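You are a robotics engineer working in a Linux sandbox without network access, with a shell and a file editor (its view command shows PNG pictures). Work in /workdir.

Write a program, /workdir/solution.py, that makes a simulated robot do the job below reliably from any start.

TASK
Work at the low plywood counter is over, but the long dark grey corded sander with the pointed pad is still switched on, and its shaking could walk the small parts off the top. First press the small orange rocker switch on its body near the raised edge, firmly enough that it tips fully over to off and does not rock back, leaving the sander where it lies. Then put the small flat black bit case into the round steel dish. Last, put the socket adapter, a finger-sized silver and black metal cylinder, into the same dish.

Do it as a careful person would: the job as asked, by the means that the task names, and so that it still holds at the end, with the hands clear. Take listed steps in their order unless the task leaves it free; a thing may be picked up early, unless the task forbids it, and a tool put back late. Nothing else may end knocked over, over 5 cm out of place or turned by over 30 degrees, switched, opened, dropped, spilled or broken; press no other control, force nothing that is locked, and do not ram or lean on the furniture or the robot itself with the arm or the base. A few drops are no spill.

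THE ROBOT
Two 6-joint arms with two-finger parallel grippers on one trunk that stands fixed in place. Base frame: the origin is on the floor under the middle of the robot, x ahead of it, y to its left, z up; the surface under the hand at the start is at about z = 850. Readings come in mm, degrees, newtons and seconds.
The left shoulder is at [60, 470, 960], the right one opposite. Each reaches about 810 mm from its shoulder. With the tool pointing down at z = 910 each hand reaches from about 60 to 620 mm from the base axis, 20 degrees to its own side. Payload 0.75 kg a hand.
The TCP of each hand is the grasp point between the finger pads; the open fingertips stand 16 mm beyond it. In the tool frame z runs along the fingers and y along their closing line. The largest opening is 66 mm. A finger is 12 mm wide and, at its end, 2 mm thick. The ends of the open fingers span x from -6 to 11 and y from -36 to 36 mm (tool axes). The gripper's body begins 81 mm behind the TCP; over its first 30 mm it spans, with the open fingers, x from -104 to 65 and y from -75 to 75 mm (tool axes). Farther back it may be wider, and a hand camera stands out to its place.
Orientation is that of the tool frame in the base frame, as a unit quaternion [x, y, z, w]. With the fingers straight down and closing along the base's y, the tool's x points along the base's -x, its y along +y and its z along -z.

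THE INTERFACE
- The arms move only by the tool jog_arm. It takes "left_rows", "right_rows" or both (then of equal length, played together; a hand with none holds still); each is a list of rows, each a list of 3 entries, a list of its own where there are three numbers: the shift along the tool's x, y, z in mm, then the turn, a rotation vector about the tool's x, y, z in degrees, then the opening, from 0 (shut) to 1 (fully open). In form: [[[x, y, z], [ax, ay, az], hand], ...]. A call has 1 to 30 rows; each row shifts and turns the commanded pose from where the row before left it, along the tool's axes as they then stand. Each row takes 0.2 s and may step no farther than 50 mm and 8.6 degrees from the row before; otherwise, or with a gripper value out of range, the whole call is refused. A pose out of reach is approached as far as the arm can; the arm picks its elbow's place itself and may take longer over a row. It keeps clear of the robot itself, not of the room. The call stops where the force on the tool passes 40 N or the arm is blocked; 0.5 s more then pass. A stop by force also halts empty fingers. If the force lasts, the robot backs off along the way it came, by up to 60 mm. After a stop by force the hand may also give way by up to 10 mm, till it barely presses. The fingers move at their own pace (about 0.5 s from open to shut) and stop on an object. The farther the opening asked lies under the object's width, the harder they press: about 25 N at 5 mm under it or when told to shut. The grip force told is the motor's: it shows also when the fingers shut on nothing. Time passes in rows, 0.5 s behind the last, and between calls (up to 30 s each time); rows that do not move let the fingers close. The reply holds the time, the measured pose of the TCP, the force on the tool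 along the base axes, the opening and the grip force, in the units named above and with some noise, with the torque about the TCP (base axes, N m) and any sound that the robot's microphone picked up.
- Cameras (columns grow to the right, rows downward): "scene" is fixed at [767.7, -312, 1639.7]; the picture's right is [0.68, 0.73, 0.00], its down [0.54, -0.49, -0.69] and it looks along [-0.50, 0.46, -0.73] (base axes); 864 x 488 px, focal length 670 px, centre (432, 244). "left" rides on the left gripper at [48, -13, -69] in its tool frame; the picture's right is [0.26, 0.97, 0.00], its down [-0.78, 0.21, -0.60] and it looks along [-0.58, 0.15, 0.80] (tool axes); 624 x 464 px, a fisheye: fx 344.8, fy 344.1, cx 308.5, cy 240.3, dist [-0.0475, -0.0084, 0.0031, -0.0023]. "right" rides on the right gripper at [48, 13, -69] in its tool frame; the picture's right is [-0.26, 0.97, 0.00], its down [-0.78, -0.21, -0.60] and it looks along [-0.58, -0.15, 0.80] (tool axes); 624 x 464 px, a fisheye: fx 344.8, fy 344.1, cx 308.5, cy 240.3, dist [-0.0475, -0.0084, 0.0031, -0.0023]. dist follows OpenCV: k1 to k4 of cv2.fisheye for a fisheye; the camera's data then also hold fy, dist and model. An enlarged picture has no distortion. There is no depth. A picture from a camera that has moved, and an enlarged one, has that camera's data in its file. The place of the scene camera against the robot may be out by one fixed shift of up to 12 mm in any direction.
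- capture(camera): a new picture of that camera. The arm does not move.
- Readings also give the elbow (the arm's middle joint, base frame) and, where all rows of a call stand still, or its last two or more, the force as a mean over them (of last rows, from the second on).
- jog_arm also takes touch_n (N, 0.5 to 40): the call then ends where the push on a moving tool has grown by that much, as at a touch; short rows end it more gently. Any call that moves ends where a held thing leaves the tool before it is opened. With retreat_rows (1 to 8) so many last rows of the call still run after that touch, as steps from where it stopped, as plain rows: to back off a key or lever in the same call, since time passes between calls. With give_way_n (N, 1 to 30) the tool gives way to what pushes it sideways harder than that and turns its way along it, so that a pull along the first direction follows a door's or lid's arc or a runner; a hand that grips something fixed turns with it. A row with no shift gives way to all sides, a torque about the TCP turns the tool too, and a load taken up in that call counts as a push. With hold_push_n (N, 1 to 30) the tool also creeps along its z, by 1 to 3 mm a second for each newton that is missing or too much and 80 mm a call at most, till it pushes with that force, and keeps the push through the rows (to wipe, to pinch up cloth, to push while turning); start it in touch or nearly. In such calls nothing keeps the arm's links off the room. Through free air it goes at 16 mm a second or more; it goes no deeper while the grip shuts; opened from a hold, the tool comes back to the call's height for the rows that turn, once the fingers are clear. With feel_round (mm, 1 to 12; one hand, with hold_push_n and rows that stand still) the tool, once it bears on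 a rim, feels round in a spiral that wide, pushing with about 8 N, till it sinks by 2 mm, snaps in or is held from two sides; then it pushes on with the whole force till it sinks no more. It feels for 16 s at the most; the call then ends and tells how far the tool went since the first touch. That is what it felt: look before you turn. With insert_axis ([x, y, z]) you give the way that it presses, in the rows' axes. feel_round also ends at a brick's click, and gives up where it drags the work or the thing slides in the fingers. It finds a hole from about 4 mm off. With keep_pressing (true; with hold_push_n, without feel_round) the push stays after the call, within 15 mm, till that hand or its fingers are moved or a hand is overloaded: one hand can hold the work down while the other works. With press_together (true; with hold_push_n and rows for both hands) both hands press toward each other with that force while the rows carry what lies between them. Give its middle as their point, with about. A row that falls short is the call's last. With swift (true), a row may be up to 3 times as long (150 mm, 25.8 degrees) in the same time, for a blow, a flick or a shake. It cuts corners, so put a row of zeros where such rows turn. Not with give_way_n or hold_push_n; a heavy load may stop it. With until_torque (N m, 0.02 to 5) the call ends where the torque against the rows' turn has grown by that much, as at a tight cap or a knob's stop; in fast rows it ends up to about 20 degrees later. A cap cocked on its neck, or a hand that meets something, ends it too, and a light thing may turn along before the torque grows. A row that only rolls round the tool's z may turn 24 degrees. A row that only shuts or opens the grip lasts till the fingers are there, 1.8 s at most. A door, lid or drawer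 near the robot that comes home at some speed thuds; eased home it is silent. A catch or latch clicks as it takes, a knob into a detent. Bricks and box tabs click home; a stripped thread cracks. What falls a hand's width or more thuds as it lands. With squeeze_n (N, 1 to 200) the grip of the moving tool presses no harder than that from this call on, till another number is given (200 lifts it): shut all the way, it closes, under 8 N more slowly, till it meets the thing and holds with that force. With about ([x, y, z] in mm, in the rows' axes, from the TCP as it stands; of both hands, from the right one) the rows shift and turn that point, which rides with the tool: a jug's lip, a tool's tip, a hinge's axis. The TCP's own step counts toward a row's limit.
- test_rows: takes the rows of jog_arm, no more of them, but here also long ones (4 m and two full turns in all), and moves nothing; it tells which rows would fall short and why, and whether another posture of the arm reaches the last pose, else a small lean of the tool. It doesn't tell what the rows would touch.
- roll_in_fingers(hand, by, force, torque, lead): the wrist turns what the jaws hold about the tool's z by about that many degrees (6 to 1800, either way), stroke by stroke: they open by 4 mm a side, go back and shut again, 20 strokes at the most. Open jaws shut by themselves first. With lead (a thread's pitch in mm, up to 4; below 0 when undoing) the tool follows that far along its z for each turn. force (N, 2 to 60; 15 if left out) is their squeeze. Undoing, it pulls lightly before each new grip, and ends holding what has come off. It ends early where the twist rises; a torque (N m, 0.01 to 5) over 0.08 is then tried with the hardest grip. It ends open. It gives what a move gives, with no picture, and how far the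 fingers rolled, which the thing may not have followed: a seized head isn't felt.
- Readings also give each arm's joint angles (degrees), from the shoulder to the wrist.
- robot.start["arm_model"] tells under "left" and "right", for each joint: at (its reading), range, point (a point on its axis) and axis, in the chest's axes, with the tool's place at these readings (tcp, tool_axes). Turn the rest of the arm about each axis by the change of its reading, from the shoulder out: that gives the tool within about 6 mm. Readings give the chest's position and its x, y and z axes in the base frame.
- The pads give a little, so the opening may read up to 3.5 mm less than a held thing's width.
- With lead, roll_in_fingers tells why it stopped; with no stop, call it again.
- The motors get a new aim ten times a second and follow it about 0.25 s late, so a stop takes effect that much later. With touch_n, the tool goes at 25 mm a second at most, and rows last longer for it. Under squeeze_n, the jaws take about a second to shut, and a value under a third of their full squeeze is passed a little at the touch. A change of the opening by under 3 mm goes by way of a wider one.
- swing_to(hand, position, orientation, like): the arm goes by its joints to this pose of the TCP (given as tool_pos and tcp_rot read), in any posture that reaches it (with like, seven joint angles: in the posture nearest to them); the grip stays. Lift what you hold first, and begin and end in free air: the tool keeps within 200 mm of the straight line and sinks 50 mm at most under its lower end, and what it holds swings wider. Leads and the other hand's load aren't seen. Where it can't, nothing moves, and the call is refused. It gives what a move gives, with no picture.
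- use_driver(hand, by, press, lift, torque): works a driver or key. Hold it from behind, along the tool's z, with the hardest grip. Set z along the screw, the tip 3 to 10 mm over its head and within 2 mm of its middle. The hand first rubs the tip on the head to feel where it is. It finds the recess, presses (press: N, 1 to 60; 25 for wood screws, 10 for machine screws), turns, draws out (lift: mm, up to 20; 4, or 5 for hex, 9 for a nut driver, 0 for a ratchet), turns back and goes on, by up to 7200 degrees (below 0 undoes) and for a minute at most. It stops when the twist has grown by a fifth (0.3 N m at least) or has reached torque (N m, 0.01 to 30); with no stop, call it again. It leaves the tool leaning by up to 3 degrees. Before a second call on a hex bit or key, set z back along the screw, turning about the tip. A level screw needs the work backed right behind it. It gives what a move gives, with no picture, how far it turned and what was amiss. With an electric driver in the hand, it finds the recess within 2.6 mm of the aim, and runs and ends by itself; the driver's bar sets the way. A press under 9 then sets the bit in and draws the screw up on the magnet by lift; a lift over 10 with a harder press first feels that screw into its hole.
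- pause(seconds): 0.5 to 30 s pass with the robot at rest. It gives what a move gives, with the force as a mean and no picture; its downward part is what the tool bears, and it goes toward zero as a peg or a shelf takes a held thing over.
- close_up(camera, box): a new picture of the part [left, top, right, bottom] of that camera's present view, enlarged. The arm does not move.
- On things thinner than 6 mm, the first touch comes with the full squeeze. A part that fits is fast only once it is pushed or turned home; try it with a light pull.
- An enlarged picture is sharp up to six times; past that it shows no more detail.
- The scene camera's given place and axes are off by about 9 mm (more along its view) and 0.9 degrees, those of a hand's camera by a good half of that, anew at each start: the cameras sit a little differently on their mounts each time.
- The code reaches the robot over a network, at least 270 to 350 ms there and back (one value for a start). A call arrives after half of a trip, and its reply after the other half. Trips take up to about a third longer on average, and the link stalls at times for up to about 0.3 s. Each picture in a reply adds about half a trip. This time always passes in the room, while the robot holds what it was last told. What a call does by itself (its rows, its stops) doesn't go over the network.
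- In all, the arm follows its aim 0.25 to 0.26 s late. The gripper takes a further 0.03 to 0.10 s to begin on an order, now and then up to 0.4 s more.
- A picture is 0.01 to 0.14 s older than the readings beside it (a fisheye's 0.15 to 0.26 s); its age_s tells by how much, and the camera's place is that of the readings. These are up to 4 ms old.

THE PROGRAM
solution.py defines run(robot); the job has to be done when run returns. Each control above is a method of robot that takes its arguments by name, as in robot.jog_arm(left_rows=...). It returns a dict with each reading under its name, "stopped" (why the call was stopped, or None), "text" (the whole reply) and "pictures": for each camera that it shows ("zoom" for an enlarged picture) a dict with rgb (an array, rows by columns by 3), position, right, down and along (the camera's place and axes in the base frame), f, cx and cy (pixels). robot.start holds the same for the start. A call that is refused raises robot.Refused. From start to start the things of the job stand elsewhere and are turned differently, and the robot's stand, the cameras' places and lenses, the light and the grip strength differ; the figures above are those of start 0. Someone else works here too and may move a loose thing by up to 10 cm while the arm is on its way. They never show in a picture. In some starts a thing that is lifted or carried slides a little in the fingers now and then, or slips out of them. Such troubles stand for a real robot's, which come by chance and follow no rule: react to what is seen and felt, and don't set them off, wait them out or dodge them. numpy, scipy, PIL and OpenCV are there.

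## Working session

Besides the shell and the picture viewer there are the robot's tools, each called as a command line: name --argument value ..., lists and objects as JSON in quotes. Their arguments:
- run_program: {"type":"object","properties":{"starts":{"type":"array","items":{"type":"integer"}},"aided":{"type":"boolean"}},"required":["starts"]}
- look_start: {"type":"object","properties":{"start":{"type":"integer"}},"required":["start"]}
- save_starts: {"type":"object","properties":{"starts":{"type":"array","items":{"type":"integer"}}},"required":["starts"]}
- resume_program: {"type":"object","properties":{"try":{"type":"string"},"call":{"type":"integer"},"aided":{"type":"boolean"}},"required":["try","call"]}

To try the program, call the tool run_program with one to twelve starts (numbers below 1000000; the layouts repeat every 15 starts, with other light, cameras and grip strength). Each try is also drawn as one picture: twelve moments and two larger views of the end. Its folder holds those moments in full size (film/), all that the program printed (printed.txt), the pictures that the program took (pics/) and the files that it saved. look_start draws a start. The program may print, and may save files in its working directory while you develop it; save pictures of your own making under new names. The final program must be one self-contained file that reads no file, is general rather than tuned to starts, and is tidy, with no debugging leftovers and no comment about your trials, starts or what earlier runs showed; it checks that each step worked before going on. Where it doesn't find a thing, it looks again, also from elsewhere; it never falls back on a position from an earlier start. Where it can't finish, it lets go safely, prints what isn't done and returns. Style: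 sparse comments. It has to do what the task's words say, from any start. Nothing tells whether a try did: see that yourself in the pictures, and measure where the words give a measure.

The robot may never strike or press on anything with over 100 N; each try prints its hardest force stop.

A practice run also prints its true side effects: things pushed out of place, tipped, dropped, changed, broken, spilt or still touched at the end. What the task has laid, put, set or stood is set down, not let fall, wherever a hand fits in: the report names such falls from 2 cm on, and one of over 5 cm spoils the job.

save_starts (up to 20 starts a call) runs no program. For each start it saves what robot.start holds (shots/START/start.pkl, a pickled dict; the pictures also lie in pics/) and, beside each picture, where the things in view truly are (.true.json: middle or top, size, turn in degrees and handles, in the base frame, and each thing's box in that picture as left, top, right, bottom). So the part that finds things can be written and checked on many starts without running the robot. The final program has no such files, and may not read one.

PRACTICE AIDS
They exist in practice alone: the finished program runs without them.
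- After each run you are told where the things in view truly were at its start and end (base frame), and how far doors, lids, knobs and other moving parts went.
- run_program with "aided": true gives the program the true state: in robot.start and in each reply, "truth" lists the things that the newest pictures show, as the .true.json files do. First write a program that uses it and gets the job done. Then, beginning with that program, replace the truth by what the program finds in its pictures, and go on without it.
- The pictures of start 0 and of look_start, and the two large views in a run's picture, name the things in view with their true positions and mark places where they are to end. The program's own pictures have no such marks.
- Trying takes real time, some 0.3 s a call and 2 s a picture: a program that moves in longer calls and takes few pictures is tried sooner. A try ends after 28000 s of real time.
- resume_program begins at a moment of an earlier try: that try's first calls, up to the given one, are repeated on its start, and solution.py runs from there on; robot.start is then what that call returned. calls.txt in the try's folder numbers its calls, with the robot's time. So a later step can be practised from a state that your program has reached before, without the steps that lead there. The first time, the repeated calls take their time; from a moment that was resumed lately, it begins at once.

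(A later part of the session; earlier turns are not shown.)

run_program --starts '[85,10,25,40,62,77,80,95,76,82]' --aided true

```text
start 85: the program ran to its end; ended at 194 s after 117 calls; force stops 0; side effects: none; picture: runs/021_start85/film.png
truly, at the start (base frame, mm): detail sander switch middle [530.0, 270.0, 899.0], turned to 30.0 degrees (shut 0.0, open 30.0); bit case middle [529.0, 38.0, 858.0], turned 102.0 degrees; steel parts dish middle [304.0, 185.0, 871.0], turned 75.0 degrees; socket adapter middle [312.0, -57.0, 861.0], turned -13.0 degrees; detail sander middle [500.0, 265.0, 883.0], turned -90.0 degrees; pine cleat first screw middle [520.0, -625.0, 900.0], slid to 0.0 (shut 0.0, open 20.0); digital level middle [495.0, -297.0, 875.0], turned -90.0 degrees; digital level power button middle [495.0, -220.0, 906.0], slid to -0.0 (shut 0.0, open 4.0); pine cleat middle [520.0, -660.0, 869.0], turned -90.0 degrees
truly, at the end (base frame, mm): detail sander switch middle [533.0, 270.0, 894.0], turned to 0.1 degrees (shut 0.0, open 30.0); bit case middle [286.0, 183.0, 872.0], turned 104.0 degrees; steel parts dish middle [304.0, 185.0, 871.0], turned 75.0 degrees; socket adapter middle [337.0, 196.0, 874.0], turned -79.0 degrees; pine cleat first screw middle [520.0, -625.0, 900.0], slid to 0.0 (shut 0.0, open 20.0); pine cleat middle [520.0, -660.0, 869.0], turned -90.0 degrees; pine cleat second screw middle [520.0, -695.0, 900.0], slid to 0.0 (shut 0.0, open 20.0); digital level middle [495.0, -297.0, 875.0], turned -90.0 degrees; detail sander middle [500.0, 265.0, 883.0], turned -90.0 degrees; digital level power button middle [495.0, -220.0, 906.0], slid to -0.0 (shut 0.0, open 4.0); old batten middle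 [610.0, -660.0, 869.0], turned -90.0 degrees; laser measure middle [570.0, -247.0, 864.0], turned -90.0 degrees; laser measure measure button middle [570.0, -233.0, 884.0], slid to -0.0 (shut 0.0, open 4.0); laser measure power button middle [570.0, -209.0, 884.0], slid to -0.0 (shut 0.0, open 4.0)
truly, parts that move: detail sander switch turns from 0 (shut) to 30 (open) degrees: 30 at the start, 0.1 to 30 on the way, 0.1 at the end; pine cleat first screw slides from 0 (shut) to 20 (open) mm: 0 at the start, 0 to 0 on the way, 0 at the end; digital level power button slides from 0 (shut) to 4 (open) mm: -0 at the start, -0 to -0 on the way, -0 at the end; laser measure measure button slides from 0 (shut) to 4 (open) mm: -0 at the start, -0 to -0 on the way, -0 at the end; laser measure power button slides from 0 (shut) to 4 (open) mm: -0 at the start, -0 to -0 on the way, -0 at the end; moisture meter power button slides from 0 (shut) to 4 (open) mm: -0 at the start, -0 to -0 on the way, -0 at the end; pine cleat second screw slides from 0 (shut) to 20 (open) mm: 0 at the start, 0 to 0 on the way, 0 at the end
Setback: the bit case has moved
Done.

start 10: the program ran to its end; ended at 168 s after 104 calls; force stops 0; side effects: none; picture: runs/021_start10/film.png
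truly, at the start (base frame, mm): detail sander switch middle [530.0, 270.0, 899.0], turned to 30.0 degrees (shut 0.0, open 30.0); bit case middle [529.0, 38.0, 858.0], turned 102.0 degrees; steel parts dish middle [304.0, 185.0, 871.0], turned 75.0 degrees; socket adapter middle [312.0, -57.0, 861.0], turned -13.0 degrees; detail sander middle [500.0, 265.0, 883.0], turned -90.0 degrees; digital level power button middle [495.0, -220.0, 906.0], slid to -0.0 (shut 0.0, open 4.0); laser measure power button middle [570.0, -209.0, 884.0], slid to -0.0 (shut 0.0, open 4.0); digital level middle [495.0, -297.0, 875.0], turned -90.0 degrees; laser measure measure button middle [570.0, -233.0, 884.0], slid to -0.0 (shut 0.0, open 4.0); laser measure middle [570.0, -247.0, 864.0], turned -90.0 degrees; moisture meter power button middle [650.0, -205.0, 882.0], slid to -0.0 (shut 0.0, open 4.0)
truly, at the end (base frame, mm): detail sander switch middle [533.0, 270.0, 894.0], turned to -0.0 degrees (shut 0.0, open 30.0); bit case middle [291.0, 196.0, 872.0], turned 71.0 degrees; steel parts dish middle [303.0, 185.0, 871.0], turned 76.0 degrees; socket adapter middle [335.0, 175.0, 874.0], turned -110.0 degrees; pine cleat first screw middle [520.0, -625.0, 900.0], slid to 0.0 (shut 0.0, open 20.0); pine cleat middle [520.0, -660.0, 869.0], turned -90.0 degrees; pine cleat second screw middle [520.0, -695.0, 900.0], slid to 0.0 (shut 0.0, open 20.0); digital level middle [495.0, -297.0, 875.0], turned -90.0 degrees; detail sander middle [500.0, 265.0, 883.0], turned -90.0 degrees; digital level power button middle [495.0, -220.0, 906.0], slid to -0.0 (shut 0.0, open 4.0); old batten middle [610.0, -660.0, 869.0], turned -90.0 degrees; laser measure middle [570.0, -247.0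, 864.0], turned -90.0 degrees; laser measure measure button middle [570.0, -233.0, 884.0], slid to -0.0 (shut 0.0, open 4.0); laser measure power button middle [570.0, -209.0, 884.0], slid to -0.0 (shut 0.0, open 4.0)
truly, parts that move: detail sander switch turns from 0 (shut) to 30 (open) degrees: 30 at the start, -0 to 30 on the way, -0 at the end; digital level power button slides from 0 (shut) to 4 (open) mm: -0 at the start, -0 to -0 on the way, -0 at the end; laser measure power button slides from 0 (shut) to 4 (open) mm: -0 at the start, -0 to -0 on the way, -0 at the end; laser measure measure button slides from 0 (shut) to 4 (open) mm: -0 at the start, -0 to -0 on the way, -0 at the end; moisture meter power button slides from 0 (shut) to 4 (open) mm: -0 at the start, -0 to -0 on the way, -0 at the end; screw gun direction switch slides from -4 (shut) to 4 (open) mm: 0 at the start, 0 to 0 on the way, 0 at the end; pine cleat first screw slides from 0 (shut) to 20 (open) mm: 0 at the start, 0 to 0 on the way, 0 at the end; pine cleat second screw slides from 0 (shut) to 20 (open) mm: 0 at the start, 0 to 0 on the way, 0 at the end
Done.

start 25: the program ran to its end; ended at 265 s after 156 calls; force stops 0; side effects: none; picture: runs/021_start25/film.png
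truly, at the start (base frame, mm): detail sander switch middle [530.0, 270.0, 899.0], turned to 30.0 degrees (shut 0.0, open 30.0); bit case middle [529.0, 38.0, 858.0], turned 102.0 degrees; steel parts dish middle [304.0, 185.0, 871.0], turned 75.0 degrees; socket adapter middle [312.0, -57.0, 861.0], turned -13.0 degrees; digital level power button middle [495.0, -220.0, 906.0], slid to -0.0 (shut 0.0, open 4.0); laser measure power button middle [570.0, -209.0, 884.0], slid to -0.0 (shut 0.0, open 4.0); digital level middle [495.0, -297.0, 875.0], turned -90.0 degrees; laser measure measure button middle [570.0, -233.0, 884.0], slid to -0.0 (shut 0.0, open 4.0); laser measure middle [570.0, -247.0, 864.0], turned -90.0 degrees; moisture meter power button middle [650.0, -205.0, 882.0], slid to -0.0 (shut 0.0, open 4.0); detail sander middle [500.0, 265.0, 883.0], turned -90.0 degrees
truly, at the end (base frame, mm): detail sander switch middle [533.0, 270.0, 894.0], turned to -0.0 degrees (shut 0.0, open 30.0); bit case middle [288.0, 182.0, 872.0], turned 98.0 degrees; steel parts dish middle [306.0, 187.0, 871.0], turned 75.0 degrees; socket adapter middle [334.0, 193.0, 874.0], turned -86.0 degrees; pine cleat first screw middle [520.0, -625.0, 900.0], slid to 0.0 (shut 0.0, open 20.0); pine cleat middle [520.0, -660.0, 869.0], turned -90.0 degrees; pine cleat second screw middle [520.0, -695.0, 900.0], slid to 0.0 (shut 0.0, open 20.0); digital level middle [495.0, -297.0, 875.0], turned -90.0 degrees; detail sander middle [500.0, 265.0, 883.0], turned -90.0 degrees; digital level power button middle [495.0, -220.0, 906.0], slid to -0.0 (shut 0.0, open 4.0); old batten middle [610.0, -660.0, 869.0], turned -90.0 degrees; laser measure middle [570.0, -247.0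, 864.0], turned -90.0 degrees; laser measure measure button middle [570.0, -233.0, 884.0], slid to -0.0 (shut 0.0, open 4.0); laser measure power button middle [570.0, -209.0, 884.0], slid to -0.0 (shut 0.0, open 4.0)
truly, parts that move: detail sander switch turns from 0 (shut) to 30 (open) degrees: 30 at the start, -0 to 30 on the way, -0 at the end; digital level power button slides from 0 (shut) to 4 (open) mm: -0 at the start, -0 to -0 on the way, -0 at the end; laser measure power button slides from 0 (shut) to 4 (open) mm: -0 at the start, -0 to -0 on the way, -0 at the end; laser measure measure button slides from 0 (shut) to 4 (open) mm: -0 at the start, -0 to -0 on the way, -0 at the end; moisture meter power button slides from 0 (shut) to 4 (open) mm: -0 at the start, -0 to -0 on the way, -0 at the end; screw gun direction switch slides from -4 (shut) to 4 (open) mm: 0 at the start, 0 to 0 on the way, 0 at the end; screw gun trigger slides from 0 (shut) to 7 (open) mm: -0 at the start, -0 to -0 on the way, -0 at the end; pine cleat first screw slides from 0 (shut) to 20 (open) mm: 0 at the start, 0 to 0 on the way, 0 at the end
Setback: the bit case has moved
Setback: row 20 steps farther than a row can; nothing moved
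Done.

start 40: the program ran to its end; ended at 154 s after 102 calls; force stops 0; side effects: none; picture: runs/021_start40/film.png
truly, at the start (base frame, mm): detail sander switch middle [530.0, 270.0, 899.0], turned to 30.0 degrees (shut 0.0, open 30.0); bit case middle [529.0, 38.0, 858.0], turned 102.0 degrees; steel parts dish middle [304.0, 185.0, 871.0], turned 75.0 degrees; socket adapter middle [312.0, -57.0, 861.0], turned -13.0 degrees; detail sander middle [500.0, 265.0, 883.0], turned -90.0 degrees; pine cleat first screw middle [520.0, -625.0, 900.0], slid to 0.0 (shut 0.0, open 20.0); digital level middle [495.0, -297.0, 875.0], turned -90.0 degrees; digital level power button middle [495.0, -220.0, 906.0], slid to -0.0 (shut 0.0, open 4.0); pine cleat middle [520.0, -660.0, 869.0], turned -90.0 degrees
truly, at the end (base frame, mm): detail sander switch middle [533.0, 270.0, 894.0], turned to 0.1 degrees (shut 0.0, open 30.0); bit case middle [290.0, 196.0, 872.0], turned 72.0 degrees; steel parts dish middle [303.0, 186.0, 871.0], turned 77.0 degrees; socket adapter middle [333.0, 177.0, 874.0], turned -105.0 degrees; pine cleat first screw middle [520.0, -625.0, 900.0], slid to 0.0 (shut 0.0, open 20.0); pine cleat middle [520.0, -660.0, 869.0], turned -90.0 degrees; pine cleat second screw middle [520.0, -695.0, 900.0], slid to 0.0 (shut 0.0, open 20.0); digital level middle [495.0, -297.0, 875.0], turned -90.0 degrees; detail sander middle [500.0, 265.0, 883.0], turned -90.0 degrees; digital level power button middle [495.0, -220.0, 906.0], slid to -0.0 (shut 0.0, open 4.0); old batten middle [610.0, -660.0, 869.0], turned -90.0 degrees; laser measure middle [570.0, -247.0, 864.0], turned -90.0 degrees; laser measure measure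 button middle [570.0, -233.0, 884.0], slid to -0.0 (shut 0.0, open 4.0); laser measure power button middle [570.0, -209.0, 884.0], slid to -0.0 (shut 0.0, open 4.0)
truly, parts that move: detail sander switch turns from 0 (shut) to 30 (open) degrees: 30 at the start, 0.1 to 30 on the way, 0.1 at the end; pine cleat first screw slides from 0 (shut) to 20 (open) mm: 0 at the start, 0 to 0 on the way, 0 at the end; digital level power button slides from 0 (shut) to 4 (open) mm: -0 at the start, -0 to -0 on the way, -0 at the end; laser measure measure button slides from 0 (shut) to 4 (open) mm: -0 at the start, -0 to -0 on the way, -0 at the end; laser measure power button slides from 0 (shut) to 4 (open) mm: -0 at the start, -0 to -0 on the way, -0 at the end; moisture meter power button slides from 0 (shut) to 4 (open) mm: -0 at the start, -0 to -0 on the way, -0 at the end; pine cleat second screw slides from 0 (shut) to 20 (open) mm: 0 at the start, 0 to 0 on the way, 0 at the end
Done.

start 62: the program ran to its end; ended at 189 s after 110 calls; force stops 0; side effects: none; picture: runs/021_start62/film.png
truly, at the start (base frame, mm): detail sander switch middle [530.0, 270.0, 899.0], turned to 30.0 degrees (shut 0.0, open 30.0); bit case middle [546.0, 58.0, 858.0], turned -180.0 degrees; steel parts dish middle [337.0, 171.0, 871.0], turned -40.0 degrees; socket adapter middle [406.0, -20.0, 861.0], turned -15.0 degrees; detail sander middle [500.0, 265.0, 883.0], turned -90.0 degrees; digital level power button middle [495.0, -234.0, 906.0], slid to -0.0 (shut 0.0, open 4.0); laser measure power button middle [570.0, -222.0, 884.0], slid to -0.0 (shut 0.0, open 4.0); digital level middle [495.0, -311.0, 875.0], turned -90.0 degrees; laser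 measure measure button middle [570.0, -246.0, 884.0], slid to -0.0 (shut 0.0, open 4.0); laser measure middle [570.0, -260.0, 864.0], turned -90.0 degrees
truly, at the end (base frame, mm): detail sander switch middle [533.0, 270.0, 894.0], turned to 0.1 degrees (shut 0.0, open 30.0); bit case middle [318.0, 173.0, 872.0], turned 108.0 degrees; steel parts dish middle [336.0, 174.0, 871.0], turned -36.0 degrees; socket adapter middle [370.0, 182.0, 874.0], turned -73.0 degrees; pine cleat first screw middle [520.0, -625.0, 900.0], slid to 0.0 (shut 0.0, open 20.0); pine cleat middle [520.0, -660.0, 869.0], turned -90.0 degrees; pine cleat second screw middle [520.0, -695.0, 900.0], slid to 0.0 (shut 0.0, open 20.0); digital level middle [495.0, -311.0, 875.0], turned -90.0 degrees; detail sander middle [500.0, 265.0, 883.0], turned -90.0 degrees; digital level power button middle [495.0, -234.0, 906.0], slid to -0.0 (shut 0.0, open 4.0); old batten middle [610.0, -660.0, 869.0], turned -90.0 degrees; laser measure middle [570.0, -260.0, 864.0], turned -90.0 degrees; laser measure measure button middle [570.0, -246.0, 884.0], slid to -0.0 (shut 0.0, open 4.0); laser measure power button middle [570.0, -222.0, 884.0], slid to -0.0 (shut 0.0, open 4.0)
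truly, parts that move: detail sander switch turns from 0 (shut) to 30 (open) degrees: 30 at the start, 0.1 to 30 on the way, 0.1 at the end; digital level power button slides from 0 (shut) to 4 (open) mm: -0 at the start, -0 to -0 on the way, -0 at the end; laser measure power button slides from 0 (shut) to 4 (open) mm: -0 at the start, -0 to -0 on the way, -0 at the end; laser measure measure button slides from 0 (shut) to 4 (open) mm: -0 at the start, -0 to -0 on the way, -0 at the end; pine cleat first screw slides from 0 (shut) to 20 (open) mm: 0 at the start, 0 to 0 on the way, 0 at the end; pine cleat second screw slides from 0 (shut) to 20 (open) mm: 0 at the start, 0 to 0 on the way, 0 at the end; moisture meter power button slides from 0 (shut) to 4 (open) mm: -0 at the start, -0 to -0 on the way, -0 at the end
Setback: the bit case has moved
Done.

start 77: the program ran to its end; ended at 260 s after 143 calls; force stops 0; side effects: none; picture: runs/021_start77/film.png
truly, at the start (base frame, mm): detail sander switch middle [531.0, 270.0, 899.0], turned to 30.0 degrees (shut 0.0, open 30.0); bit case middle [546.0, 58.0, 858.0], turned -180.0 degrees; steel parts dish middle [337.0, 171.0, 871.0], turned -40.0 degrees; socket adapter middle [406.0, -20.0, 861.0], turned -15.0 degrees; detail sander middle [500.0, 265.0, 883.0], turned -90.0 degrees; digital level power button middle [495.0, -234.0, 906.0], slid to -0.0 (shut 0.0, open 4.0); laser measure power button middle [570.0, -222.0, 884.0], slid to -0.0 (shut 0.0, open 4.0); digital level middle [495.0, -311.0, 875.0], turned -90.0 degrees; laser measure measure button middle [570.0, -246.0, 884.0], slid to -0.0 (shut 0.0, open 4.0); laser measure middle [570.0, -260.0, 864.0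], turned -90.0 degrees
truly, at the end (base frame, mm): detail sander switch middle [533.0, 270.0, 894.0], turned to -0.0 degrees (shut 0.0, open 30.0); bit case middle [323.0, 180.0, 872.0], turned -114.0 degrees; steel parts dish middle [337.0, 171.0, 871.0], turned -40.0 degrees; socket adapter middle [364.0, 164.0, 874.0], turned -113.0 degrees; pine cleat first screw middle [520.0, -625.0, 900.0], slid to 0.0 (shut 0.0, open 20.0); pine cleat middle [520.0, -660.0, 869.0], turned -90.0 degrees; pine cleat second screw middle [520.0, -695.0, 900.0], slid to 0.0 (shut 0.0, open 20.0); digital level middle [495.0, -311.0, 875.0], turned -90.0 degrees; detail sander middle [500.0, 265.0, 883.0], turned -90.0 degrees; digital level power button middle [495.0, -234.0, 906.0], slid to -0.0 (shut 0.0, open 4.0); old batten middle [610.0, -660.0, 869.0], turned -90.0 degrees; laser measure middle [570.0, -260.0, 864.0], turned -90.0 degrees; laser measure measure button middle [570.0, -246.0, 884.0], slid to -0.0 (shut 0.0, open 4.0); laser measure power button middle [570.0, -222.0, 884.0], slid to -0.0 (shut 0.0, open 4.0)
truly, parts that move: detail sander switch turns from 0 (shut) to 30 (open) degrees: 30 at the start, -0 to 30 on the way, -0 at the end; digital level power button slides from 0 (shut) to 4 (open) mm: -0 at the start, -0 to -0 on the way, -0 at the end; laser measure power button slides from 0 (shut) to 4 (open) mm: -0 at the start, -0 to -0 on the way, -0 at the end; laser measure measure button slides from 0 (shut) to 4 (open) mm: -0 at the start, -0 to -0 on the way, -0 at the end; moisture meter power button slides from 0 (shut) to 4 (open) mm: -0 at the start, -0 to -0 on the way, -0 at the end; screw gun direction switch slides from -4 (shut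) to 4 (open) mm: 0 at the start, 0 to 0 on the way, 0 at the end; screw gun trigger slides from 0 (shut) to 7 (open) mm: -0 at the start, -0 to -0 on the way, -0 at the end; screw gun chuck turns from 0 (shut) to 360 (open) degrees: 0 at the start, 0 to 0 on the way, 0 at the end
Setback: the bit case has moved
Done.

start 80: the program ran to its end; ended at 156 s after 100 calls; force stops 0; side effects: none; picture: runs/021_start80/film.png
truly, at the start (base frame, mm): detail sander switch middle [530.0, 170.0, 899.0], turned to 30.0 degrees (shut 0.0, open 30.0); bit case middle [440.0, -68.0, 858.0], turned 24.0 degrees; steel parts dish middle [276.0, 43.0, 871.0], turned -56.0 degrees; socket adapter middle [219.0, -298.0, 861.0], turned -118.0 degrees; digital level power button middle [495.0, -441.0, 906.0], slid to -0.0 (shut 0.0, open 4.0); detail sander middle [500.0, 165.0, 883.0], turned -90.0 degrees
truly, at the end (base frame, mm): detail sander switch middle [533.0, 170.0, 894.0], turned to -0.0 degrees (shut 0.0, open 30.0); bit case middle [264.0, 49.0, 872.0], turned 67.0 degrees; steel parts dish middle [276.0, 43.0, 871.0], turned -56.0 degrees; socket adapter middle [303.0, 29.0, 874.0], turned -113.0 degrees; digital level power button middle [495.0, -441.0, 906.0], slid to -0.0 (shut 0.0, open 4.0); digital level middle [495.0, -518.0, 875.0], turned -90.0 degrees; laser measure measure button middle [570.0, -454.0, 884.0], slid to -0.0 (shut 0.0, open 4.0); laser measure power button middle [570.0, -430.0, 884.0], slid to -0.0 (shut 0.0, open 4.0); laser measure middle [570.0, -468.0, 864.0], turned -90.0 degrees; pine cleat first screw middle [520.0, -725.0, 900.0], slid to 0.0 (shut 0.0, open 20.0); pine cleat middle [520.0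, -760.0, 869.0], turned -90.0 degrees; moisture meter power button middle [650.0, -426.0, 882.0], slid to -0.0 (shut 0.0, open 4.0); moisture meter middle [650.0, -474.0, 863.0], turned -90.0 degrees; detail sander middle [500.0, 165.0, 883.0], turned -90.0 degrees; old batten middle [610.0, -760.0, 869.0], turned -90.0 degrees
truly, parts that move: detail sander switch turns from 0 (shut) to 30 (open) degrees: 30 at the start, -0 to 30 on the way, -0 at the end; digital level power button slides from 0 (shut) to 4 (open) mm: -0 at the start, -0 to -0 on the way, -0 at the end; moisture meter power button slides from 0 (shut) to 4 (open) mm: -0 at the start, -0 to -0 on the way, -0 at the end; laser measure power button slides from 0 (shut) to 4 (open) mm: -0 at the start, -0 to -0 on the way, -0 at the end; laser measure measure button slides from 0 (shut) to 4 (open) mm: -0 at the start, -0 to -0 on the way, -0 at the end; pine cleat first screw slides from 0 (shut) to 20 (open) mm: 0 at the start, 0 to 0 on the way, 0 at the end
Done.

start 95: the program ran to its end; ended at 167 s after 100 calls; force stops 0; side effects: none; picture: runs/021_start95/film.png
truly, at the start (base frame, mm): detail sander switch middle [530.0, 170.0, 899.0], turned to 30.0 degrees (shut 0.0, open 30.0); bit case middle [440.0, -68.0, 858.0], turned 24.0 degrees; steel parts dish middle [276.0, 43.0, 871.0], turned -56.0 degrees; socket adapter middle [219.0, -298.0, 861.0], turned -118.0 degrees; detail sander middle [500.0, 165.0, 883.0], turned -90.0 degrees
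truly, at the end (base frame, mm): detail sander switch middle [533.0, 170.0, 894.0], turned to -0.0 degrees (shut 0.0, open 30.0); bit case middle [259.0, 43.0, 872.0], turned 96.0 degrees; steel parts dish middle [276.0, 43.0, 871.0], turned -56.0 degrees; socket adapter middle [307.0, 46.0, 874.0], turned -85.0 degrees; digital level power button middle [495.0, -441.0, 906.0], slid to -0.0 (shut 0.0, open 4.0); digital level middle [495.0, -518.0, 875.0], turned -90.0 degrees; laser measure measure button middle [570.0, -454.0, 884.0], slid to -0.0 (shut 0.0, open 4.0); laser measure power button middle [570.0, -430.0, 884.0], slid to -0.0 (shut 0.0, open 4.0); laser measure middle [570.0, -468.0, 864.0], turned -90.0 degrees; pine cleat middle [520.0, -760.0, 869.0], turned -90.0 degrees; moisture meter power button middle [650.0, -426.0, 882.0], slid to -0.0 (shut 0.0, open 4.0); moisture meter middle [650.0, -474.0, 863.0], turned -90.0 degrees; old batten middle [610.0, -760.0, 869.0], turned -90.0 degrees; detail sander middle [500.0, 165.0, 883.0], turned -90.0 degrees
truly, parts that move: detail sander switch turns from 0 (shut) to 30 (open) degrees: 30 at the start, -0 to 30 on the way, -0 at the end; moisture meter power button slides from 0 (shut) to 4 (open) mm: -0 at the start, -0 to -0 on the way, -0 at the end; laser measure power button slides from 0 (shut) to 4 (open) mm: -0 at the start, -0 to -0 on the way, -0 at the end; laser measure measure button slides from 0 (shut) to 4 (open) mm: -0 at the start, -0 to -0 on the way, -0 at the end; digital level power button slides from 0 (shut) to 4 (open) mm: -0 at the start, -0 to -0 on the way, -0 at the end
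Done.

start 76: the program ran to its end; ended at 180 s after 106 calls; force stops 0; side effects: none; picture: runs/021_start76/film.png
truly, at the start (base frame, mm): detail sander switch middle [530.0, 220.0, 899.0], turned to 30.0 degrees (shut 0.0, open 30.0); bit case middle [438.0, -104.0, 858.0], turned 165.0 degrees; steel parts dish middle [275.0, 150.0, 871.0], turned 172.0 degrees; socket adapter middle [285.0, -63.0, 861.0], turned -90.0 degrees; detail sander middle [500.0, 215.0, 883.0], turned -90.0 degrees; digital level power button middle [495.0, -275.0, 906.0], slid to -0.0 (shut 0.0, open 4.0); laser measure power button middle [570.0, -264.0, 884.0], slid to -0.0 (shut 0.0, open 4.0); digital level middle [495.0, -352.0, 875.0], turned -90.0 degrees; laser measure measure button middle [570.0, -288.0, 884.0], slid to -0.0 (shut 0.0, open 4.0); laser measure middle [570.0, -302.0, 864.0], turned -90.0 degrees
truly, at the end (base frame, mm): detail sander switch middle [533.0, 220.0, 894.0], turned to 0.1 degrees (shut 0.0, open 30.0); bit case middle [259.0, 158.0, 872.0], turned -108.0 degrees; steel parts dish middle [275.0, 150.0, 871.0], turned 172.0 degrees; socket adapter middle [307.0, 142.0, 874.0], turned -109.0 degrees; pine cleat first screw middle [520.0, -675.0, 900.0], slid to 0.0 (shut 0.0, open 20.0); digital level middle [495.0, -352.0, 875.0], turned -90.0 degrees; pine cleat middle [520.0, -710.0, 869.0], turned -90.0 degrees; pine cleat second screw middle [520.0, -745.0, 900.0], slid to 0.0 (shut 0.0, open 20.0); digital level power button middle [495.0, -275.0, 906.0], slid to -0.0 (shut 0.0, open 4.0); detail sander middle [500.0, 215.0, 883.0], turned -90.0 degrees; laser measure measure button middle [570.0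, -288.0, 884.0], slid to -0.0 (shut 0.0, open 4.0); laser measure middle [570.0, -302.0, 864.0], turned -90.0 degrees; old batten middle [610.0, -710.0, 869.0], turned -90.0 degrees; laser measure power button middle [570.0, -264.0, 884.0], slid to -0.0 (shut 0.0, open 4.0)
truly, parts that move: detail sander switch turns from 0 (shut) to 30 (open) degrees: 30 at the start, 0.1 to 30 on the way, 0.1 at the end; digital level power button slides from 0 (shut) to 4 (open) mm: -0 at the start, -0 to -0 on the way, -0 at the end; laser measure power button slides from 0 (shut) to 4 (open) mm: -0 at the start, -0 to -0 on the way, -0 at the end; laser measure measure button slides from 0 (shut) to 4 (open) mm: -0 at the start, -0 to -0 on the way, -0 at the end; moisture meter power button slides from 0 (shut) to 4 (open) mm: -0 at the start, -0 to -0 on the way, -0 at the end; screw gun direction switch slides from -4 (shut) to 4 (open) mm: 0 at the start, 0 to 0 on the way, 0 at the end; screw gun trigger slides from 0 (shut) to 7 (open) mm: -0 at the start, -0 to -0 on the way, -0 at the end; pine cleat first screw slides from 0 (shut) to 20 (open) mm: 0 at the start, 0 to 0 on the way, 0 at the end
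Done.

start 82: the program ran to its end; ended at 294 s after 167 calls; force stops 0; side effects: none; picture: runs/021_start82/film.png
truly, at the start (base frame, mm): detail sander switch middle [580.0, 220.0, 899.0], turned to 30.0 degrees (shut 0.0, open 30.0); bit case middle [528.0, -136.0, 858.0], turned 175.0 degrees; steel parts dish middle [356.0, 193.0, 871.0], turned -27.0 degrees; socket adapter middle [277.0, -40.0, 861.0], turned -149.0 degrees; detail sander middle [550.0, 215.0, 883.0], turned -90.0 degrees; digital level power button middle [592.0, -323.0, 906.0], slid to -0.0 (shut 0.0, open 4.0)
truly, at the end (base frame, mm): detail sander switch middle [583.0, 220.0, 894.0], turned to -0.0 degrees (shut 0.0, open 30.0); bit case middle [342.0, 202.0, 872.0], turned -117.0 degrees; steel parts dish middle [356.0, 193.0, 871.0], turned -27.0 degrees; socket adapter middle [382.0, 180.0, 874.0], turned -118.0 degrees; pine cleat first screw middle [570.0, -675.0, 900.0], slid to 0.0 (shut 0.0, open 20.0); digital level middle [592.0, -400.0, 875.0], turned -90.0 degrees; pine cleat middle [570.0, -710.0, 869.0], turned -90.0 degrees; pine cleat second screw middle [570.0, -745.0, 900.0], slid to 0.0 (shut 0.0, open 20.0); digital level power button middle [592.0, -323.0, 906.0], slid to -0.0 (shut 0.0, open 4.0); detail sander middle [550.0, 215.0, 883.0], turned -90.0 degrees; old batten middle [660.0, -710.0, 869.0], turned -90.0 degrees; laser measure measure button middle [667.0, -336.0, 884.0], slid to -0.0 (shut 0.0, open 4.0)
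truly, parts that move: detail sander switch turns from 0 (shut) to 30 (open) degrees: 30 at the start, -0 to 30 on the way, -0 at the end; digital level power button slides from 0 (shut) to 4 (open) mm: -0 at the start, -0 to -0 on the way, -0 at the end; laser measure measure button slides from 0 (shut) to 4 (open) mm: -0 at the start, -0 to -0 on the way, -0 at the end; laser measure power button slides from 0 (shut) to 4 (open) mm: -0 at the start, -0 to -0 on the way, -0 at the end; moisture meter power button slides from 0 (shut) to 4 (open) mm: -0 at the start, -0 to -0 on the way, -0 at the end; screw gun direction switch slides from -4 (shut) to 4 (open) mm: 0 at the start, 0 to 0 on the way, 0 at the end; screw gun trigger slides from 0 (shut) to 7 (open) mm: -0 at the start, -0 to -0 on the way, -0 at the end; screw gun chuck turns from 0 (shut) to 360 (open) degrees: 0 at the start, 0 to 0 on the way, 0 at the end
Done.
```

```bash
cd /workdir; ls; wc -l src/*; cat src/c_arm.py
```

```text
__pycache__
dev
pics
runs
shots
solution.py
src
start0
  275 src/a_vision.py
  182 src/b_things.py
  256 src/c_arm.py
  451 src/d_job.py
 1164 total


# ---------------------------------------------------------------- the arms

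class Setback(Exception):
    """A step did not work out."""


class Lost(Exception):
    """A thing can't be found, however it is looked for."""


UPPER_ARM, FOREARM, HAND = 306.0, 300.0, 200.0
EASY_REACH, FULL_REACH = 552.0, 594.0     # from shoulder to wrist
FULL_OPENING = 66.0
TRAVEL_HEIGHT = TABLE + 125
# How far a joint's command must lead it, backward and forward, to overcome its friction.
LEAD = np.array([[-0.1, -1.5, -0.45, -0.1, -0.2, -0.15], [0.1, 0.6, 0.35, 0.1, 0.2, 0.15]])


def downward(yaw, pitch=0.0):
    """Fingers down, leaning toward yaw by pitch, with the hand camera behind them."""
    return turn(UP * yaw) @ turn(-EY * pitch) @ np.diag([-1.0, 1.0, -1.0])


def cheapest(options):
    return min(options, key=lambda option: option[0])


def tip_at(point, rot):
    return Pose(point - rot @ TIP, rot)


class Arm:
    def __init__(self, robot, side):
        self.robot, self.side = robot, side
        self.shoulder = np.array([60.0, 470.0 if side == "left" else -470.0, 960.0])
        self.tilt = np.zeros(3)     # of the true hand against its reading, in the arm's plane
        self.mounts = []            # (match, offset) as measured for the hand camera
        self.load = None            # the thing in the fingers
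        self.held = None            # its pose in the tool's frame
        self.opening = FULL_OPENING
        self.lead = np.zeros(6)
        self.clicks = 0
        self.read(robot.start)
        self.first_reading = self.reading

    def read(self, reply):
        self.reading = Pose(np.array(reply[f"{self.side}_tool_pos"], float),
                            Rotation.from_quat(reply[f"{self.side}_tcp_rot"]).as_matrix())
        self.width = reply[f"{self.side}_grip_width"]
        self.force = reply[f"{self.side}_force"]
        self.clicks += "click" in (reply.get("heard") or "")

    def bearing(self, point):
        return heading(point - self.shoulder)

    def skew(self, point):
        return turn(turn(UP * self.bearing(point)) @ self.tilt)

    @property
    def tool(self):
        return Pose(self.reading.pos, self.skew(self.reading.pos) @ self.reading.rot)

    @property
    def load_pose(self):
        return self.tool @ self.held

    def as_read(self, pose):
        return Pose(pose.pos, self.skew(pose.pos).T @ pose.rot)

    def wrist(self, pose):
        return pose.pos - HAND * pose.rot[:, 2] - self.shoulder

    def joints(self, pose):
        wrist = self.wrist(pose)
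        cosine = (wrist @ wrist - UPPER_ARM ** 2 - FOREARM ** 2) / (2 * UPPER_ARM * FOREARM)
        bend = np.arccos(np.clip(cosine, -1, 1))
        dip = -np.arcsin(unit(wrist)[2]) - np.arctan2(FOREARM * np.sin(bend),
                                                      UPPER_ARM + FOREARM * np.cos(bend))
        dip, bend = np.degrees([dip, bend])
        forearm = turn(UP * heading(wrist)) @ turn(EY * (dip + bend))
        hand = Rotation.from_matrix(forearm.T @ pose.rot @ turn(EY * -90))
        return np.r_[heading(wrist), dip, bend, hand.as_euler("XYX", degrees=True)]

    def pose_at(self, joints):
        upper = turn(UP * joints[0]) @ turn(EY * joints[1])
        fore = upper @ turn(EY * joints[2])
        hand = fore @ Rotation.from_euler("XYX", joints[3:], degrees=True).as_matrix()
        return Pose(self.shoulder + (UPPER_ARM * upper + FOREARM * fore + HAND * hand)[:, 0],
                    hand @ turn(EY * 90))

    def strain(self, pose):
        """0 where the pose is easy to reach, 1 at the arm's limits."""
        pose = self.as_read(pose)
        wrist, joints = self.wrist(pose), self.joints(pose)
        return max(0, (norm(wrist) - EASY_REACH) / (FULL_REACH - EASY_REACH),
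                   (180 - norm(wrist[:2])) / 40, (joints[4] - 112) / 10, (abs(joints[5]) - 95) / 70)

    def leaning(self, rot, point, pose_for, spare):
        """The pose for this rotation, with the least lean that leaves that much reach to spare."""
        across = turn(UP * self.bearing(point)) @ -EY
        options = []
        for lean in sorted(range(-44, 46, 2), key=abs):
            pose = pose_for(turn(across * lean) @ rot)
            if self.strain(pose) < 1 and pose.rot[2, 2] < -0.55:
                stretch = norm(self.wrist(self.as_read(pose)))
                if stretch < FULL_REACH - spare:
                    return pose
                options.append((stretch, pose))
        if not options:
            raise Setback(f"it is out of the {self.side} arm's reach")
        return cheapest(options)[1]

    def eased(self, pose):
        return self.leaning(pose.rot, pose.pos, lambda rot: Pose(pose.pos, rot), 12)

    def viewpoint(self, point, rot, distance, behind=0.0):
        """A pose from which the hand camera sees the point that far beyond the fingertips."""
        return self.leaning(rot, point, lambda r: tip_at(point + r @ [behind, 0, -distance], r),
                            12 + distance / 7)

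    def jog(self, rows):
        for first in range(0, len(rows), 30):
            reply = self.robot.jog_arm(**{f"{self.side}_rows": rows[first:first + 30]})
            self.read(reply)
            if reply["stopped"]:
                self.lead = np.zeros(6)
                # With the arm stretched out, the joints' friction alone can read as a hard push.
                if "force" in reply["stopped"] and norm(self.wrist(self.reading)) > EASY_REACH:
                    break
                raise Setback(f"the {self.side} arm was {reply['stopped']}")
        if self.load and self.width < self.load.width / 2:
            raise Setback(f"the {self.load.name} is not in the fingers")

    def grip(self, opening):
        self.opening = min(opening, FULL_OPENING)
        self.jog([[[0, 0, 0], [0, 0, 0], self.opening / FULL_OPENING]] * 2)

    def take(self, thing, place):
        """Shut the fingers on the thing, which centres it and sets it square between them."""
        yaw = place.yaw + wrap(heading(self.tool.rot[:, 1]) + 90 - place.yaw, 180)
        self.load, self.held = thing, self.tool.inverse @ Pose(place.pos, turn(UP * yaw))
        self.held.pos[1] = 0
        self.grip(0.0)
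        if self.width > thing.width + 4:    # the fingertips may be stuck on the counter
            self.move(self.tool + UP * 2.5)
        if self.width > thing.width + 4:
            self.release()
            raise Setback(f"the {thing.name} sits askew in the fingers")

    def release(self):
        self.load = None
        self.grip(self.width + 9)
        self.rise()

    def move(self, goal, step=20.0):
        """Go straight to the goal, with the joints' friction fed forward."""
        start, goal = self.reading, self.as_read(goal)
        first, last = self.joints(start), self.joints(goal)
        shift, lean = goal.pos - start.pos, swing(start.rot[:, 2], goal.rot[:, 2])
        spin = abs(last[5] - first[5] - last[0] + first[0])
        shares = np.linspace(0, 1, 2 + int(max(1, norm(shift) / step, (norm(lean) + spin) / 4)))
        path = np.array([self.joints(Pose(start.pos + s * shift, turn(s * lean) @ start.rot))
                         for s in shares])
        path[:, 5] = first[5] + shares * (last[5] - first[5])
        rows = []
        for before, after in zip(path, path[1:]):
            aim = self.pose_at(before + self.lead)
            self.lead = np.clip(self.lead + np.clip(8 * (after - before), -1.4, 1.4), *LEAD)
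            row = aim.inverse @ self.pose_at(after + self.lead)
            rows.append([row.pos.tolist(), turn_of(row.rot).tolist(), self.opening / FULL_OPENING])
        self.jog(rows)

    def settle(self, goal, within=2.5, step=15.0):
        for _ in range(4):
            if (norm(self.reading.pos - goal.pos) < within
                    and norm(turn_of(self.tool.rot @ goal.rot.T)) < 2.5):
                break
            self.move(goal, step)

    def lower(self, goal):
        """Go down in short steps; True if something bears the hand before it gets there."""
        gaps = [self.reading.pos[2] - goal.pos[2]]
        while gaps[-1] > 1.2:
            stage = gaps[-1] - gaps[-1] / np.ceil(gaps[-1] / 7)
            self.move(self.eased(goal + UP * stage), 3.0)
            gaps.append(self.reading.pos[2] - goal.pos[2])
            stalled = len(gaps) > 3 and gaps[-4] - gaps[-1] < 1
            if stalled or self.force[2] > (11 if gaps[-1] - stage > 1.2 else 20):
                return True
        return False

    def rise(self):
        if self.reading.pos[2] < TRAVEL_HEIGHT - 15:
            self.move(self.eased(self.tool + UP * (TRAVEL_HEIGHT - self.reading.pos[2])), 15.0)

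    def travel(self, goal):
        """With an empty hand: up, across and down."""
        self.rise()
        self.opening = FULL_OPENING
        self.settle(self.eased(goal + UP * max(TRAVEL_HEIGHT - goal.pos[2], 0)), 12.0, 20.0)
        self.settle(goal, 12.0)
        if self.width < FULL_OPENING - 2:
            self.grip(FULL_OPENING)

    def park(self):
        self.travel(Pose(self.shoulder * [1, 1.1, 1] + [240, 0, 100], downward(0)))

    def own_view(self, picture):
        """A picture of this hand's camera, placed by the fingers that show in it."""
        view, hand = View(picture), self.reading
        if view.fisheye and self.width > FULL_OPENING - 1 and len(self.mounts) < 9:
            seen = likeliest(fit(view, fingers(FULL_OPENING), hand + x * hand.rot[:, 0],
                                 (8, 6, 4, 2, 1, 1), 8, 0.5, use=lambda p: p[:, 2] > -25)
                             for x in (0, 6, -6))
            note("mount", self.side, (seen.pos - hand.pos) @ hand.rot, seen.match)
            if seen.match > 0.4:
                self.mounts.append((seen.match, (seen.pos - hand.pos) @ hand.rot))
        if self.mounts:
            matches, offsets = map(np.array, zip(*self.mounts))
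            view.eye = view.eye - hand.rot @ np.median(offsets[matches > matches.max() - 0.2], 0)
        skew = self.skew(hand.pos)
        view.eye, view.axes = hand.pos + skew @ (view.eye - hand.pos), skew @ view.axes
        view.hide(self.tool.place(fingers(self.width, (FINGER, KNUCKLE))))
        return view

    def look(self):
        return self.own_view(self.robot.capture(camera=self.side)["pictures"][self.side])

    def look_closely(self, point, size=150):
        """An enlarged picture about the point."""
        lens = View(self.robot.start["pictures"][self.side])
        pixel = lens.project((self.first_reading @ self.tool.inverse).place([point])[0])
        corner = np.clip(pixel - size / 2, 0, np.array(lens.rgb.shape[1::-1]) - size - 1)
        box = [int(c) + extent for extent in (0, size) for c in corner]
        return self.own_view(self.robot.close_up(camera=self.side, box=box)["pictures"]["zoom"])

    def see_load(self):
        """Measure whether the load has slid along the fingers or down them."""
        view, pose = self.look(), self.load_pose
        seen = refine(view, self.load, pose)
        note("held", (self.tool.inverse @ seen).pos, (view.cast(seen.pos, pose.pos[2]) - self.tool.pos) @ self.tool.rot, self.held.pos, seen.match, seen.shown, turn_of(seen.rot @ pose.rot.T), view=view, parts=seen.place(self.load.parts), guess=pose)
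        if seen.match > 0.5:
            pose.pos = view.cast(seen.pos, min(seen.pos[2], pose.pos[2]))
            self.held = self.tool.inverse @ pose

    def correct_tilt(self, fix, pose):
        """Learn that the hand is turned by fix more; gives where a pose just seen then lies."""
        hand = self.reading.pos
        tilt = self.tilt + fix @ turn(UP * self.bearing(hand))
        if norm(tilt) > 10:
            return pose
        self.tilt = tilt
        note("tilt", self.side, tilt, hand + turn(fix) @ (pose.pos - hand))
        return Pose(hand + turn(fix) @ (pose.pos - hand), pose.rot)
```

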